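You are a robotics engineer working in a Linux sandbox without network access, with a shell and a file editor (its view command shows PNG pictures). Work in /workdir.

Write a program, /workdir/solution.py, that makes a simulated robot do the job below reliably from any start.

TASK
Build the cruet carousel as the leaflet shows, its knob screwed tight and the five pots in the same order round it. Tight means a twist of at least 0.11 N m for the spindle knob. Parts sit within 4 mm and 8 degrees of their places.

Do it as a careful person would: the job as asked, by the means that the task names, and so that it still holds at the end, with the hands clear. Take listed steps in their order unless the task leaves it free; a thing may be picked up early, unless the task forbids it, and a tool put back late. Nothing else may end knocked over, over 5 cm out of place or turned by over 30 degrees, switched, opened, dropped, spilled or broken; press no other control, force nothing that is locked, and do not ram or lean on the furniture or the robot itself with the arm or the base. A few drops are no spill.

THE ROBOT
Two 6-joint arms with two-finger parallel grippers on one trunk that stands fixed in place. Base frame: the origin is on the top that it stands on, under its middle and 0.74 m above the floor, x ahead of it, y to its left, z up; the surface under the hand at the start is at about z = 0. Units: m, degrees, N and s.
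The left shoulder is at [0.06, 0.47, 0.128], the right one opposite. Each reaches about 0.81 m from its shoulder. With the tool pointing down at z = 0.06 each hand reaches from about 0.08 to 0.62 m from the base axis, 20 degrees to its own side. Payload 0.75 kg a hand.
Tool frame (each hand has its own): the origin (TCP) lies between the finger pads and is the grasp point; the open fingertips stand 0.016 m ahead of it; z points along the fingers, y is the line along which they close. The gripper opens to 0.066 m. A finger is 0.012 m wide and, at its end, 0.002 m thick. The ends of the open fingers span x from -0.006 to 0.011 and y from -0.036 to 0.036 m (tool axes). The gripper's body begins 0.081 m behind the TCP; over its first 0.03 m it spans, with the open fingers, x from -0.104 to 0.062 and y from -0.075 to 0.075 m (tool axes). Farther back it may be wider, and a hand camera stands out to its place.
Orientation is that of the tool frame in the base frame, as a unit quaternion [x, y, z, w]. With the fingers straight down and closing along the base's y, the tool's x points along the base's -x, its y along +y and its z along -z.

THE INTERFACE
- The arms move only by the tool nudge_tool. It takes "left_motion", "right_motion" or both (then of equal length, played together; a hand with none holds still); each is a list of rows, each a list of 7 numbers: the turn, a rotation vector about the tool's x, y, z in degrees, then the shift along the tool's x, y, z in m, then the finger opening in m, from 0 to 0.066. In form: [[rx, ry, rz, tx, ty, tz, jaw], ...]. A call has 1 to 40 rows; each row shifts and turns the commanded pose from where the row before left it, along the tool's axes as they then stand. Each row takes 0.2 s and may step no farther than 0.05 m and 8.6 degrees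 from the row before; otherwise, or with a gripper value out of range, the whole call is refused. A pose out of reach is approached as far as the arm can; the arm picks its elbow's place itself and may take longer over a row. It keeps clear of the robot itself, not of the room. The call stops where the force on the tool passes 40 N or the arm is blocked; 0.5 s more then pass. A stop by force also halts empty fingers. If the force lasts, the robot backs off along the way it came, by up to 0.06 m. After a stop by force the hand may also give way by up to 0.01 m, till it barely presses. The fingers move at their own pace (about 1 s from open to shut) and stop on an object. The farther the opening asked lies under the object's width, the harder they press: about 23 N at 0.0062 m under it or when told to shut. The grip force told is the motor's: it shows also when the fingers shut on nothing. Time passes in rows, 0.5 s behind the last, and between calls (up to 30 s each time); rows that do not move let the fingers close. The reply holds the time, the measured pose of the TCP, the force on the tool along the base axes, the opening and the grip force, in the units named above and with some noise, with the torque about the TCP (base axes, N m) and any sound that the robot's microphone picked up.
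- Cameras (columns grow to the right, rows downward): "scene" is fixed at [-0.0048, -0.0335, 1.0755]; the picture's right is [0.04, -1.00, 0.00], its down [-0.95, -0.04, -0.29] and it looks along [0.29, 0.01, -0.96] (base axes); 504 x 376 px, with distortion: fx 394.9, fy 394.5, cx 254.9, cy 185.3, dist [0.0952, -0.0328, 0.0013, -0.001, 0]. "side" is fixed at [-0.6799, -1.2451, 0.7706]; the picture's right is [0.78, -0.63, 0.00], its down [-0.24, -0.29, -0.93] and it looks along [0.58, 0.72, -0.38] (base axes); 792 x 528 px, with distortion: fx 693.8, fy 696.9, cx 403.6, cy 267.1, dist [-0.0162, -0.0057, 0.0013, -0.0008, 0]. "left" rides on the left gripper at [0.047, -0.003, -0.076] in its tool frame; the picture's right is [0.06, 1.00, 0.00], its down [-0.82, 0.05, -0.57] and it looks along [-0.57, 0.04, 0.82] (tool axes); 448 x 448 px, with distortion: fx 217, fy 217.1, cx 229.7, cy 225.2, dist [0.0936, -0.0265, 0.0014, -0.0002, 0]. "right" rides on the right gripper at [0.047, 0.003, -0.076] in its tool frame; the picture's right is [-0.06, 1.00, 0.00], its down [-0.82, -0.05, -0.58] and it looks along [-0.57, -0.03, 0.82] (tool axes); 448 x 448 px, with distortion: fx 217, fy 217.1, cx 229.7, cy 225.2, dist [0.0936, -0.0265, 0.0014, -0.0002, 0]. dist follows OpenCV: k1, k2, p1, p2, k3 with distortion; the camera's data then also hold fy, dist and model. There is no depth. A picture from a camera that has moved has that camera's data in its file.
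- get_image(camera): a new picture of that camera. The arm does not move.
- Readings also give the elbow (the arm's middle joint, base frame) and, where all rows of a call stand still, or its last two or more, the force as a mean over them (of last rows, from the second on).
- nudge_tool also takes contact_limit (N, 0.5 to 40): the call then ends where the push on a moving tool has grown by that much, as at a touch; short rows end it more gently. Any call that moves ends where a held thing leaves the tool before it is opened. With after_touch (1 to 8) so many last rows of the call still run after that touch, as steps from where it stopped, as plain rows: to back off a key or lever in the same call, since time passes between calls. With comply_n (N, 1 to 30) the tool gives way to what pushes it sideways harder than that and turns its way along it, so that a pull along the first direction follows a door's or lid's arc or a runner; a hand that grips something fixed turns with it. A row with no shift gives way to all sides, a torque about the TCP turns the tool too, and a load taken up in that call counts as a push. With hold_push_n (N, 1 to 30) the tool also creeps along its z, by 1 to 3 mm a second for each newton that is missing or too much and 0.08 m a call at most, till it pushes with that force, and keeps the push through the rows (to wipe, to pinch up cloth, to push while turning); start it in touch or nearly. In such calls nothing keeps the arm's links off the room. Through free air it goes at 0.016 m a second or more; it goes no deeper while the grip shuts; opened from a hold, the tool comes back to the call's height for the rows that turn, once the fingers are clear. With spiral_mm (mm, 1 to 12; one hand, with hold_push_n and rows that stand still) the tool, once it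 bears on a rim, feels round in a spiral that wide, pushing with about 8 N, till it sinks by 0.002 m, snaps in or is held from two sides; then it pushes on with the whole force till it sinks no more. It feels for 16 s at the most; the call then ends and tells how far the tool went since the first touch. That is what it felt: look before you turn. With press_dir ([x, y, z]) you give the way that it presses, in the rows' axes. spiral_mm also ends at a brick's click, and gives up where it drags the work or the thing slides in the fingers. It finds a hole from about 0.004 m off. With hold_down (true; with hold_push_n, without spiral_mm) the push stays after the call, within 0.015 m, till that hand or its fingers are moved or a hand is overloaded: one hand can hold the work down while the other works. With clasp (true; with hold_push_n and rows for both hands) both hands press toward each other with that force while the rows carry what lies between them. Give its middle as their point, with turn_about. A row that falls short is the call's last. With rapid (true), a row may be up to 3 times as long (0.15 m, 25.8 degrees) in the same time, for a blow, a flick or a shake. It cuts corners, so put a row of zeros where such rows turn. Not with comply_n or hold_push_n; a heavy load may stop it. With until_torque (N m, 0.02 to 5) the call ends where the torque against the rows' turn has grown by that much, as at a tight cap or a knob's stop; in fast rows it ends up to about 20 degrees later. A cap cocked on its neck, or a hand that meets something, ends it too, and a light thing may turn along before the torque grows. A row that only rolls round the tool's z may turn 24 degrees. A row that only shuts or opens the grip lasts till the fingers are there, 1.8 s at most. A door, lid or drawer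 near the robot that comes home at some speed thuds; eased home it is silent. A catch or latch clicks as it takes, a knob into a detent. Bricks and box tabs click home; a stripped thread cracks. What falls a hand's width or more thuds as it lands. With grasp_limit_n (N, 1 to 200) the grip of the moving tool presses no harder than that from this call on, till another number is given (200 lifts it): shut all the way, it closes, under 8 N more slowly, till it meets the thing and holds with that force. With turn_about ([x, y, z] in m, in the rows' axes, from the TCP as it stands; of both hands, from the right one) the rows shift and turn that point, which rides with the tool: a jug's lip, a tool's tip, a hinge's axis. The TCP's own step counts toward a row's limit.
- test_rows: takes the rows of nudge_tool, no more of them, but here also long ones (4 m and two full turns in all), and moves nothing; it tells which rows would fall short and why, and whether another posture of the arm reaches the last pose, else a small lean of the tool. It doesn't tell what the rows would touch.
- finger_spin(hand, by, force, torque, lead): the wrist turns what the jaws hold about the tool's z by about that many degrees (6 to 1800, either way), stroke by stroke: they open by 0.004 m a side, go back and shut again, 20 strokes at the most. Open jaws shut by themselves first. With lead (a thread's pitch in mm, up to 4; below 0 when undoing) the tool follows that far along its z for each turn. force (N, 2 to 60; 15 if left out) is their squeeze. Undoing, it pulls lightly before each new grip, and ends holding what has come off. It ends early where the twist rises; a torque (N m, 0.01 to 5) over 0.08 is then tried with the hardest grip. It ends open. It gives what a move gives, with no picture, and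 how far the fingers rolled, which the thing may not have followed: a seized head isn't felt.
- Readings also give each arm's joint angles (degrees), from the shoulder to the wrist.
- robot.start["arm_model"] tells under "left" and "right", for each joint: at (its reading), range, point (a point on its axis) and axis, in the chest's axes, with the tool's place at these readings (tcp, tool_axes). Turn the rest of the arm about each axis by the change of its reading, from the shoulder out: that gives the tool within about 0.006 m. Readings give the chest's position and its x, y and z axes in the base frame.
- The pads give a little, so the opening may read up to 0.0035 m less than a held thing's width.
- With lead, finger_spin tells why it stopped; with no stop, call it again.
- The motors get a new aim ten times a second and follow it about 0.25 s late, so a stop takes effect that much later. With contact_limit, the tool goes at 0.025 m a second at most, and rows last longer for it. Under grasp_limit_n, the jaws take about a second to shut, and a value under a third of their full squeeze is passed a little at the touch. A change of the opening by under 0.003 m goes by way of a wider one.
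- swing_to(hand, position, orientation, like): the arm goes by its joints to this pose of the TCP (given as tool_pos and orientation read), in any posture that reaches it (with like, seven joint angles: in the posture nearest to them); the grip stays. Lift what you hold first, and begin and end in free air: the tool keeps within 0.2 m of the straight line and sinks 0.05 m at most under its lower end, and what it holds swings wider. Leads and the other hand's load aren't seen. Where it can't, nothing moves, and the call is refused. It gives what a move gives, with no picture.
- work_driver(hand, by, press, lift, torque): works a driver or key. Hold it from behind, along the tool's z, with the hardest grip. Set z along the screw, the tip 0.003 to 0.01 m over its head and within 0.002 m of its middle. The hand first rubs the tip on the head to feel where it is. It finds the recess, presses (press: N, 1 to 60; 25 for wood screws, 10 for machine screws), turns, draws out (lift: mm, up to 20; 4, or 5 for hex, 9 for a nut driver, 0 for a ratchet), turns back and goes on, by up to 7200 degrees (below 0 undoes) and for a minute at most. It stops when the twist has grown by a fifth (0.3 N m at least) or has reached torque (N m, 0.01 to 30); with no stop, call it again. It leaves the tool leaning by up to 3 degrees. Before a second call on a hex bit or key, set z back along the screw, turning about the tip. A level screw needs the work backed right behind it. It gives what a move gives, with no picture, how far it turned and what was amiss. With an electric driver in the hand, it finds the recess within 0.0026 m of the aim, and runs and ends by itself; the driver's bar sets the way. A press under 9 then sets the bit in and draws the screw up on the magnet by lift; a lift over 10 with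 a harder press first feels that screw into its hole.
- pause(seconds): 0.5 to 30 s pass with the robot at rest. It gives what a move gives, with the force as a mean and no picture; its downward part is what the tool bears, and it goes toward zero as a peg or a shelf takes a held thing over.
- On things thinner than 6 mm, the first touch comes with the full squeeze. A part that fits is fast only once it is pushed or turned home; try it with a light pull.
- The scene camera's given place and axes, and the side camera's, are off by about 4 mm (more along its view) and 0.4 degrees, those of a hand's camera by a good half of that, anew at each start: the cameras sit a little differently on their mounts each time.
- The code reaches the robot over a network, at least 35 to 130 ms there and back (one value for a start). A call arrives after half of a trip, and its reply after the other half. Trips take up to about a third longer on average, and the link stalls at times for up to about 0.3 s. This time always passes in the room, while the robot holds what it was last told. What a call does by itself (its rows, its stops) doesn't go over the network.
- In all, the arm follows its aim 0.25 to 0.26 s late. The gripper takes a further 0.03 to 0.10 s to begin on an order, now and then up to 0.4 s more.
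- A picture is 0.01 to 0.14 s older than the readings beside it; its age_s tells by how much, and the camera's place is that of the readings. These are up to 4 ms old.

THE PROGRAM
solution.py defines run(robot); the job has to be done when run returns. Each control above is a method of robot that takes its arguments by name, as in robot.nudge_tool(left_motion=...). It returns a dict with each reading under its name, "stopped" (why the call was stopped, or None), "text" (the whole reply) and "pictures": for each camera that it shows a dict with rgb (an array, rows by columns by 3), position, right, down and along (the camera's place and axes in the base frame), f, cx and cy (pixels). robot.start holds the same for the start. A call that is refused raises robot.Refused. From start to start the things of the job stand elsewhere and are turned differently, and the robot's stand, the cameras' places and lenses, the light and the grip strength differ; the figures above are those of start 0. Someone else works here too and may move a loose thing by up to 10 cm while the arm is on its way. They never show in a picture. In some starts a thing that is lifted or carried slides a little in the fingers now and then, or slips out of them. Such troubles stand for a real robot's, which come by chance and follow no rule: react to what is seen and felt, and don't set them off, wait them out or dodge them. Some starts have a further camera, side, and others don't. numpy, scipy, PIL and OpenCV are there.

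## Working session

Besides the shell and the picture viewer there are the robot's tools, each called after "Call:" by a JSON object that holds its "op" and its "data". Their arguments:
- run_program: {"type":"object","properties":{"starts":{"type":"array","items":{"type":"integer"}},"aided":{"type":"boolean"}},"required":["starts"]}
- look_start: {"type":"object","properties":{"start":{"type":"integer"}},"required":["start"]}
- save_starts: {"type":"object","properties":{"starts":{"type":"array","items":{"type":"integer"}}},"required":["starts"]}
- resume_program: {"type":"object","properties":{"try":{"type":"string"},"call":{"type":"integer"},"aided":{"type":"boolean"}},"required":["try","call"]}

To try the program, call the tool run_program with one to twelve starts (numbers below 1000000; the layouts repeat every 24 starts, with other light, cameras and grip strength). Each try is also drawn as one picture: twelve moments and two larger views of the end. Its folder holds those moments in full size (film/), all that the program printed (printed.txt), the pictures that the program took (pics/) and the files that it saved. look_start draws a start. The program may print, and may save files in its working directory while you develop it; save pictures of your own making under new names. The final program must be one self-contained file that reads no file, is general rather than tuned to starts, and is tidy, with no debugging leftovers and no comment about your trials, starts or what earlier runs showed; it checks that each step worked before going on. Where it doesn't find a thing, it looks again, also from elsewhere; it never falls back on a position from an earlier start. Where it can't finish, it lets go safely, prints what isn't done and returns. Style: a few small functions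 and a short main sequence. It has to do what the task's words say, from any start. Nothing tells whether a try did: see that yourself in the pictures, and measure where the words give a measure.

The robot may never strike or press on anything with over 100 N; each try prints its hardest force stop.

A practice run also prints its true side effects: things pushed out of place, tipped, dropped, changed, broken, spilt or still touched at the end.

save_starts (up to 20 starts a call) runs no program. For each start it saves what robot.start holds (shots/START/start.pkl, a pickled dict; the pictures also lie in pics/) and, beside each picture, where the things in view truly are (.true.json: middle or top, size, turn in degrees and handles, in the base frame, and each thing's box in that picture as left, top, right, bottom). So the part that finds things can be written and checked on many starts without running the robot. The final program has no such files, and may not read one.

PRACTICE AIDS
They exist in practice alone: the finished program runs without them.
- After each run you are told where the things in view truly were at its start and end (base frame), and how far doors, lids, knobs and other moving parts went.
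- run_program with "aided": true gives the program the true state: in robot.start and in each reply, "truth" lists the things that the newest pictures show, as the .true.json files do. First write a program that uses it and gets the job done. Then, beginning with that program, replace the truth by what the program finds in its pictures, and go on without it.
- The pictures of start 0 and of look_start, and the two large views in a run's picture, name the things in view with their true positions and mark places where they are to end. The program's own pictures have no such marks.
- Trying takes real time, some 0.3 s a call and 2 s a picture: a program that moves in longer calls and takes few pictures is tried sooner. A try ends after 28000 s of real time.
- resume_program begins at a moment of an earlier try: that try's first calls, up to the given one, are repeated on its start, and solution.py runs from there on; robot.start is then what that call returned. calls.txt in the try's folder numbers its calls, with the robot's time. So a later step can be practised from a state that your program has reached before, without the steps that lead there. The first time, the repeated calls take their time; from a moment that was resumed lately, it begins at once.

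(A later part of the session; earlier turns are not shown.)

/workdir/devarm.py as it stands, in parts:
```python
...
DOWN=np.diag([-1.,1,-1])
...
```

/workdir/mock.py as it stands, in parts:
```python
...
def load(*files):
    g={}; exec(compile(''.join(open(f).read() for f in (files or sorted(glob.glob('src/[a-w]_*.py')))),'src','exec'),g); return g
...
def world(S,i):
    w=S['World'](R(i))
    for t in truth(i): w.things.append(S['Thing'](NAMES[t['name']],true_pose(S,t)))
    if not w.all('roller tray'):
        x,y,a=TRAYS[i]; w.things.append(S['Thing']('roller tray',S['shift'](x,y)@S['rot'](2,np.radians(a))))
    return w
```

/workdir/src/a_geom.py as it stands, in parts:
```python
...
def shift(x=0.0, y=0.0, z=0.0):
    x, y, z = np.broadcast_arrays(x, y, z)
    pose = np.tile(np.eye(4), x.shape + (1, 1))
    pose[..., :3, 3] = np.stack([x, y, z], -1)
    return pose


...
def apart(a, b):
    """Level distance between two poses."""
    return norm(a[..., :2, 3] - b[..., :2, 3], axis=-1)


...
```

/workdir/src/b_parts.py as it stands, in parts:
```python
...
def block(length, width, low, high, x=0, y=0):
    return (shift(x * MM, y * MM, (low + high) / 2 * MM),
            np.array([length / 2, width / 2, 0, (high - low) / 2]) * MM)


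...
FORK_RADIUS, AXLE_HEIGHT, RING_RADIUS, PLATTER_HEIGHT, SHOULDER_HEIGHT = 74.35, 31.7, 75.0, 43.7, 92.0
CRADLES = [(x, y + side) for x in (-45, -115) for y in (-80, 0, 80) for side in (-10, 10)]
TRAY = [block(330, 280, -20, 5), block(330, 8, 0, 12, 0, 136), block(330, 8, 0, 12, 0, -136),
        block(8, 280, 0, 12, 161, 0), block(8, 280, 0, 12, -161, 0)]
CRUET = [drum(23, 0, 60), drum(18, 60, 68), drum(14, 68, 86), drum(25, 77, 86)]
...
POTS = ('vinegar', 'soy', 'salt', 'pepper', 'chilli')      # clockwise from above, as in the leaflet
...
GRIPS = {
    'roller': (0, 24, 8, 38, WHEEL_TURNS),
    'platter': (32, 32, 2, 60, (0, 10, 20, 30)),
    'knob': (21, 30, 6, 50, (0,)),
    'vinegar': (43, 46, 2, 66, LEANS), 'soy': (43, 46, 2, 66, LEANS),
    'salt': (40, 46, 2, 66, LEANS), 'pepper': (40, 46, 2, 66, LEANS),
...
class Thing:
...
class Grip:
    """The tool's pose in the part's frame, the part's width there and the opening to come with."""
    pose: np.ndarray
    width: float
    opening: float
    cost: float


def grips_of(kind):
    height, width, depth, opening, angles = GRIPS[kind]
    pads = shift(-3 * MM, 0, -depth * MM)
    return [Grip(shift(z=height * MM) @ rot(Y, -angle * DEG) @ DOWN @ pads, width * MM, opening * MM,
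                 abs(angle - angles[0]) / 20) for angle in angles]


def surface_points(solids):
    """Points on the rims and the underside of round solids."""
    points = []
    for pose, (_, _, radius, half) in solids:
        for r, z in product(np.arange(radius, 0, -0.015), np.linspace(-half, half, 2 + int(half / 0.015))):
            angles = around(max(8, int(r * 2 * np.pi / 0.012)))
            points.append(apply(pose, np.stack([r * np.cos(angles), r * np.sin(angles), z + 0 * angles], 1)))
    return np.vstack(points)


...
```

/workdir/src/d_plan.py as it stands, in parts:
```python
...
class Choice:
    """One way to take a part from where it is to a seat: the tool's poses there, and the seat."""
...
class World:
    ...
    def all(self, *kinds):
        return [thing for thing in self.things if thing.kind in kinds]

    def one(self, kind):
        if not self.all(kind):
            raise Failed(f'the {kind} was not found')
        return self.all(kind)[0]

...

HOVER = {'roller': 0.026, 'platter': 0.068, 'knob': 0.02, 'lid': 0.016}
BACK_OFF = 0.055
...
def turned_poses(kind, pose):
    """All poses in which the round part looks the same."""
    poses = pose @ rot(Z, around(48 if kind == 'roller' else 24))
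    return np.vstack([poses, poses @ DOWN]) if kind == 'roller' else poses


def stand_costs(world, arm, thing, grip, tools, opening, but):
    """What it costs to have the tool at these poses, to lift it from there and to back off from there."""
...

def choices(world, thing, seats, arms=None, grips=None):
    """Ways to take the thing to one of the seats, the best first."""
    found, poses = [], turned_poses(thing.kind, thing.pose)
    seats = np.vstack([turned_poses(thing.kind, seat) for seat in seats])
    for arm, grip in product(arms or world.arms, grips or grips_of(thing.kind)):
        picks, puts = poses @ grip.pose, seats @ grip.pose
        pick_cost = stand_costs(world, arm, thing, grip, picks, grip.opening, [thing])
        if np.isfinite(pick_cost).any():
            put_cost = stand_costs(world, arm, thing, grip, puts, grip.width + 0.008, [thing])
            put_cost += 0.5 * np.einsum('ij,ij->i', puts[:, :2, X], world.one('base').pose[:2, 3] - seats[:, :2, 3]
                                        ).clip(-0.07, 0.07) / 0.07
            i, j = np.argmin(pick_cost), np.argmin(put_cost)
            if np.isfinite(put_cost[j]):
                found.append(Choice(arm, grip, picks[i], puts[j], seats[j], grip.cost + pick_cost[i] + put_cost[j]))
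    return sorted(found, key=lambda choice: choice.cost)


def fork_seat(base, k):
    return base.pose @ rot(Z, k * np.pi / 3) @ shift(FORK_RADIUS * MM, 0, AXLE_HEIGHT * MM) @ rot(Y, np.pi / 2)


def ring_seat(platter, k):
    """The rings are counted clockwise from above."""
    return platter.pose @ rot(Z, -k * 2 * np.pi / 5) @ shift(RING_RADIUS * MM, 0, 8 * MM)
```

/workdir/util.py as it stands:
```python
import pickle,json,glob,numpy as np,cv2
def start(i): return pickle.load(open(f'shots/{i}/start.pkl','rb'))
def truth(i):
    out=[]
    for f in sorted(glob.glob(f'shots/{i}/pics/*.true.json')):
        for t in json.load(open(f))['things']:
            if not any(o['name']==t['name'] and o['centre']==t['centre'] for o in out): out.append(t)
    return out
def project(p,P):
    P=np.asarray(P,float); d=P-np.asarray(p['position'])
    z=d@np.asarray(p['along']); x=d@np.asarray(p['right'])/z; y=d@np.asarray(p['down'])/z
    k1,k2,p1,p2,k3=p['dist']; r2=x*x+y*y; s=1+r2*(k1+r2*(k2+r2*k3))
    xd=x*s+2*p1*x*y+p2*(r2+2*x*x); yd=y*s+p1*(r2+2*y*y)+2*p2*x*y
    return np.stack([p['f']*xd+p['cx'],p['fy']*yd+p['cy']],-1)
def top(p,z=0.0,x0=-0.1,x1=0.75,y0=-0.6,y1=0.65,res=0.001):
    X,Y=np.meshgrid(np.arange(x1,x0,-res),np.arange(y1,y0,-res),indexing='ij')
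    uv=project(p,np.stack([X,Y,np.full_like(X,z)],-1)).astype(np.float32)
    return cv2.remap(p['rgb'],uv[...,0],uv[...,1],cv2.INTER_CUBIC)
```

View /workdir/v/a.png

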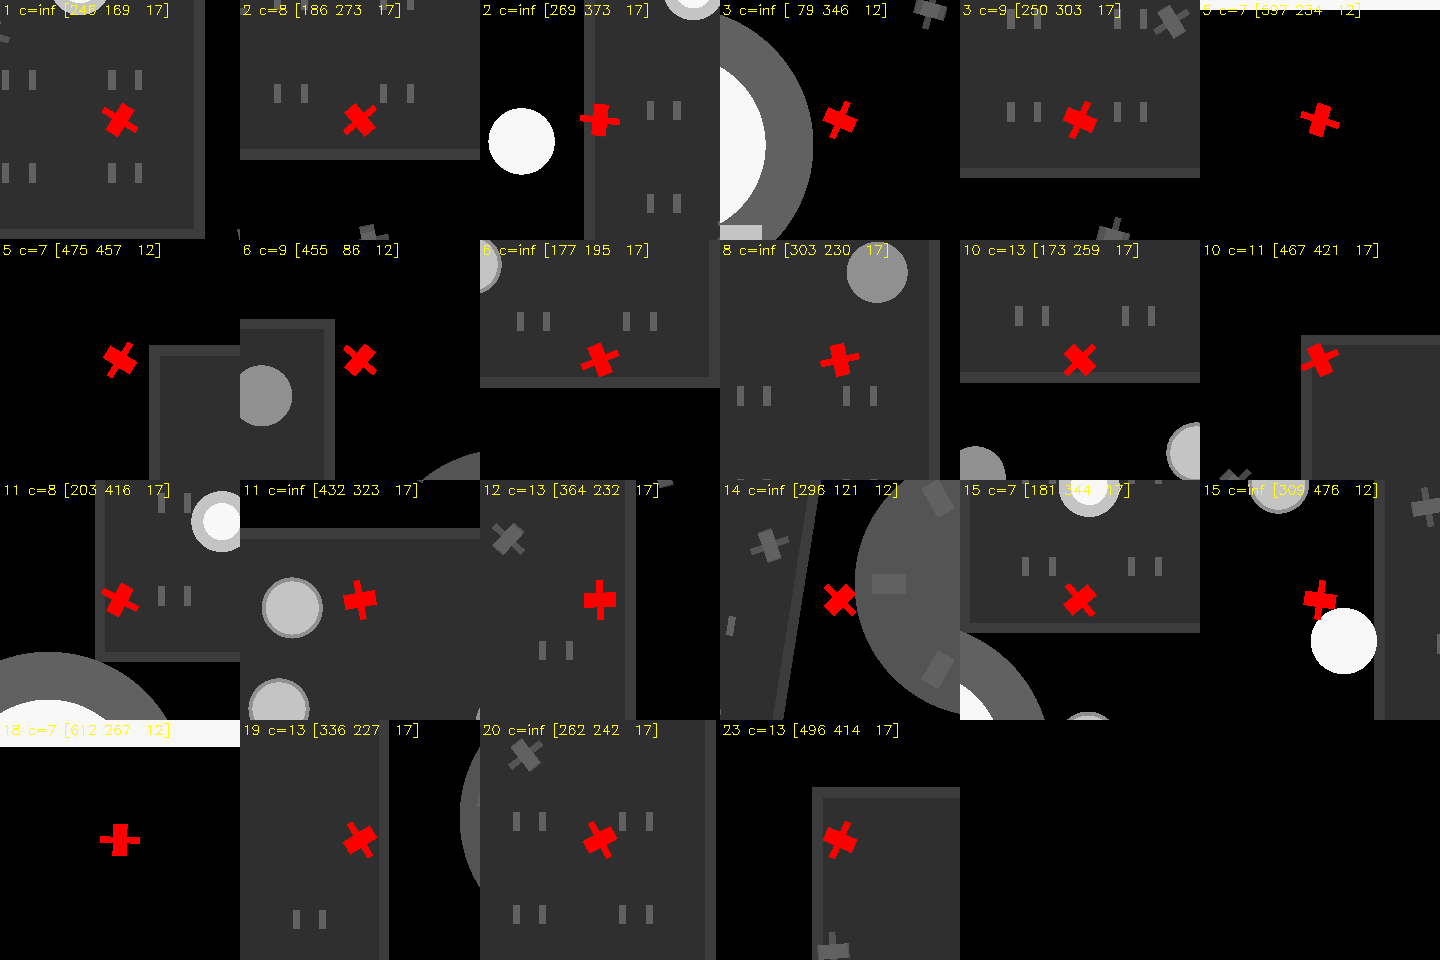

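```bash
cd /workdir && python3 - <<'EOF'
s=open('src/b_parts.py').read()
s=s.replace('''TRAY = [block(330, 280, -20, 5), block(330, 8, 0, 12, 0, 136), block(330, 8, 0, 12, 0, -136),
        block(8, 280, 0, 12, 161, 0), block(8, 280, 0, 12, -161, 0)]''','''TRAY = [block(330, 280, -20, 5), block(330, 6, 0, 12, 0, 137), block(330, 6, 0, 12, 0, -137),
        block(6, 280, 0, 12, 162, 0), block(6, 280, 0, 12, -162, 0)]''')
s=s.replace('''    opening: float
    cost: float

''','''    opening: float
    cost: float
    drop: float = 0.0       # how far above its seat the part has to be let go

''')
a=s.index('def grips_of(');b=s.index('def surface_points')
s=s[:a]+'''def grips_of(kind):
    height, width, depth, opening, angles = GRIPS[kind]
    pads = shift(-3 * MM, 0, -depth * MM)
    grips = [Grip(shift(z=height * MM) @ rot(Y, -angle * DEG) @ DOWN @ pads, width * MM, opening * MM,
                  abs(angle - angles[0]) / 20) for angle in angles]
    if kind == 'roller':    # in a tight place: by the wheel's faces, the fingertips just above the axle
        grips.append(Grip(rot(X, np.pi / 2) @ shift(-5.5 * MM, 0, -19 * MM), 11 * MM, 22 * MM, 4.0, 6 * MM))
    return grips


'''+s[b:]
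open('src/b_parts.py','w').write(s)
s=open('src/d_plan.py').read()
a=s.index('def choices(');b=s.index('def fork_seat')
s=s[:a]+'''def choices(world, thing, seats, arms=None):
    """Ways to take the thing to one of the seats, the best first. Seats are pairs of pose and cost."""
    found, poses, hub = [], turned_poses(thing.kind, thing.pose), world.one('base').pose[:2, 3]
    ends = np.vstack([turned_poses(thing.kind, seat) for seat, _ in seats])
    extra = np.repeat([cost for _, cost in seats], len(poses))
    for arm, grip in product(arms or world.arms, grips_of(thing.kind)):
        picks, puts = poses @ grip.pose, shift(z=grip.drop) @ ends @ grip.pose
        pick_cost = stand_costs(world, arm, thing, grip, picks, grip.opening, [thing])
        if np.isfinite(pick_cost).any():
            facing_hub = np.sum(puts[:, :2, X] * (ends[:, :2, 3] - hub), 1).clip(-0.07, 0.07) / 0.07
            put_cost = stand_costs(world, arm, thing, grip, puts, grip.width + 0.008, [thing]) + extra - facing_hub / 2
            i, j = np.argmin(pick_cost), np.argmin(put_cost)
            if np.isfinite(put_cost[j]):
                found.append(Choice(arm, grip, picks[i], puts[j], ends[j], grip.cost + pick_cost[i] + put_cost[j]))
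    return sorted(found, key=lambda choice: choice.cost)


'''+s[b:]
s=s.replace("'knob': 0.02,","'knob': 0.015,")
open('src/d_plan.py','w').write(s)
EOF
cat > t_plan.py <<'EOF'
import mock,time,numpy as np,sys
S=mock.load(); globals().update(S)
def d(c): return '%s%.0f(%s)'%(c[0].arm.side[0],c[0].cost,'S' if c[0].grip.drop else '%.0f'%np.degrees(np.arccos(-c[0].put[2,2]))) if c else '--'
for i in map(int,sys.argv[1:]):
    w=mock.world(S,i); base=w.one('base'); t=time.time()
    out=[d(choices(w,r,[(fork_seat(base,k),0) for k in range(6)])) for r in w.all('roller')]
    for k,r in enumerate(w.all('roller')): r.pose=fork_seat(base,k)
    p=w.one('platter'); seat=base.pose@shift(z=PLATTER_HEIGHT*MM); w.things.remove(base); hub=Thing('base',shift(z=-1)@base.pose); w.things.append(hub)
    out.append('P:'+d(choices(w,p,[(seat,0)]))); p.pose=seat
    k=w.one('knob'); seat=base.pose@shift(z=SHOULDER_HEIGHT*MM); out.append('K:'+d(choices(w,k,[(seat,0)]))); 
    out.append(str(['%.1f'%stand_costs(w,a,k,g,turned_poses('knob',seat)@g.pose,0.04,[k]).min() for a in w.arms for g in grips_of('knob')])); k.pose=seat
    far=int(np.argmax([apart(ring_seat(p,k)@np.eye(4),shift(*SHOULDER['left']))+apart(ring_seat(p,k+1),shift(*SHOULDER['left'])) for k in range(5)]))
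    for n in ('vinegar','soy','pepper','salt','chilli'):
        o=w.one(n); seat=ring_seat(p,far+POTS.index(n)); out.append(n[:3]+':'+d(choices(w,o,[(seat,0)]))); o.pose=seat
    out.append('L:'+d(choices(w,w.one('lid'),[(seat@shift(z=0.041),0)])))
    print(i,' '.join(out),'%.0fs'%(time.time()-t),flush=True)
EOF
export OMP_NUM_THREADS=1; (python3 t_plan.py 0 1 2 3 4 5 6 7 8 9 10 11 > v/o1.txt & python3 t_plan.py 12 13 14 15 16 17 18 19 20 21 22 23 > v/o2.txt; wait); cat v/o1.txt v/o2.txt
```

```text
0 l3(0) l3(0) l3(0) l3(0) l6(10) l5(10) P:r0(0) K:r1(0) ['2.1', '0.2'] vin:l3(20) soy:l4(20) pep:l-0(0) sal:l0(0) chi:l3(20) L:r1(10) 13s
1 l3(0) l4(10) l3(0) l3(0) l11(S) l3(0) P:r0(0) K:r1(0) ['inf', '0.2'] vin:l4(20) soy:l6(30) pep:l-0(0) sal:l1(10) chi:l-0(0) L:r1(10) 12s
2 l4(10) l7(10) l5(0) l10(10) l3(0) l5(10) P:r0(0) K:r0(0) ['inf', '0.2'] vin:l4(20) soy:l6(30) pep:l1(10) sal:l1(10) chi:l-0(0) L:r1(10) 12s
3 l12(S) l3(0) l3(0) l10(10) r3(0) l3(0) P:r3(20) K:l2(0) ['0.2', 'inf'] vin:l1(10) soy:l2(10) pep:l-0(0) sal:l-0(0) chi:l-0(0) L:l2(10) 11s
4 l3(0) l3(0) l3(0) l3(0) l3(0) l3(0) P:r4(20) K:l1(0) ['0.2', 'inf'] vin:l1(10) soy:l1(10) pep:l-0(0) sal:l0(0) chi:l-0(0) L:l6(30) 11s
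5 l8(0) l7(0) r3(0) l3(0) l8(0) l3(0) P:r0(0) K:r0(0) ['1.0', '0.2'] vin:l2(20) soy:l3(20) pep:l0(10) sal:l-0(0) chi:l-0(0) L:l1(10) 15s
6 l3(0) l6(20) l10(0) l3(0) l11(S) l3(0) P:r0(0) K:r0(0) ['0.7', '0.2'] vin:l2(20) soy:l6(30) pep:l-0(0) sal:l-0(0) chi:l-0(0) L:r2(10) 12s
7 l3(0) r3(0) l3(0) l3(0) l3(0) l3(0) P:r3(20) K:l1(0) ['0.2', 'inf'] vin:l3(20) soy:l3(20) pep:l-0(0) sal:l0(0) chi:l-0(0) L:l9(30) 16s
8 l11(S) l3(0) r3(0) l3(0) l4(10) l3(0) P:r0(0) K:r0(0) ['0.2', '0.2'] vin:l1(0) soy:l-0(0) pep:l-0(0) sal:l-0(0) chi:l-0(0) L:r1(0) 15s
9 l3(0) l3(0) l3(0) l3(0) l3(0) l3(0) P:r0(0) K:r1(0) ['0.2', '0.2'] vin:l0(0) soy:l-0(0) pep:l-0(0) sal:l-0(0) chi:l2(10) L:r2(10) 15s
10 l11(S) l3(0) r3(0) l11(S) l3(0) l3(0) P:r0(0) K:r1(0) ['0.2', '0.4'] vin:l1(10) soy:l4(20) pep:l-0(0) sal:l-0(0) chi:l3(20) L:r4(20) 13s
11 l8(10) l3(0) l11(S) l3(0) l6(20) l4(10) P:r1(10) K:l1(0) ['0.2', '2.3'] vin:l1(10) soy:l3(20) pep:l-0(0) sal:l-0(0) chi:l-0(0) L:r5(30) 11s
12 l3(0) l3(0) l11(S) l3(0) l3(0) l3(0) P:r2(10) K:-- ['0.2', 'inf'] vin:l1(10) soy:l3(10) pep:l-0(0) sal:l-0(0) chi:l-0(0) L:r7(30) 10s
13 l3(0) r4(10) l3(0) l3(0) l5(10) l3(0) P:r1(10) K:l1(0) ['0.3', 'inf'] vin:l3(20) soy:l3(20) pep:l-0(0) sal:l-0(0) chi:l-0(0) L:l2(10) 13s
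14 l16(S) l3(0) l4(0) l3(0) l3(0) l3(0) P:r1(0) K:r1(0) ['0.2', '0.4'] vin:l1(10) soy:l3(10) pep:l-0(0) sal:l-0(0) chi:l-0(0) L:r4(20) 15s
15 l3(0) r3(0) l3(0) l8(0) -- l3(0) P:r1(10) K:-- ['0.2', 'inf'] vin:l1(10) soy:l2(10) pep:l3(20) sal:l-0(0) chi:l-0(0) L:l0(0) 11s
16 l4(10) l6(20) l3(0) l3(0) r3(0) l3(0) P:r1(10) K:r3(0) ['1.4', '2.5'] vin:l2(10) soy:l4(20) pep:l-0(0) sal:l1(10) chi:l-0(0) L:l4(20) 12s
17 l5(10) l8(20) l3(0) l3(0) l3(0) l3(0) P:r0(0) K:-- ['2.4', '0.2'] vin:l3(20) soy:l4(20) pep:l1(10) sal:l1(10) chi:l-0(0) L:l2(10) 14s
18 l8(0) l3(0) l3(0) l3(0) l3(0) l3(0) P:r0(0) K:r1(0) ['0.2', '0.2'] vin:l-0(0) soy:l0(0) pep:l-0(0) sal:l-0(0) chi:l-0(0) L:r3(20) 15s
19 l3(0) l5(0) l5(10) l11(S) l3(0) l6(20) P:r3(20) K:-- ['0.2', 'inf'] vin:l1(10) soy:l1(10) pep:l-0(0) sal:l0(0) chi:l0(0) L:r11(30) 15s
20 l3(0) l3(0) l11(S) l3(0) l3(0) l3(0) P:r0(0) K:r1(0) ['0.2', '0.2'] vin:l1(10) soy:l0(0) pep:l1(10) sal:l-0(0) chi:l-0(0) L:r1(10) 14s
21 l3(0) l3(0) l4(10) l6(10) l3(0) l3(0) P:r2(10) K:l5(0) ['0.2', 'inf'] vin:l-0(0) soy:l0(0) pep:l3(20) sal:l-0(0) chi:l-0(0) L:r6(30) 15s
22 l3(0) l6(10) l3(0) l3(0) l3(0) l3(0) P:r0(0) K:r2(0) ['inf', '0.2'] vin:l5(30) soy:l6(30) pep:-- sal:l1(10) chi:l0(0) L:r1(10) 13s
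23 l11(S) l3(0) r8(20) l5(0) l3(0) l3(0) P:r0(0) K:r1(0) ['0.2', '0.2'] vin:l2(10) soy:l2(10) pep:l4(30) sal:l-0(0) chi:l-0(0) L:r3(10) 12s
```

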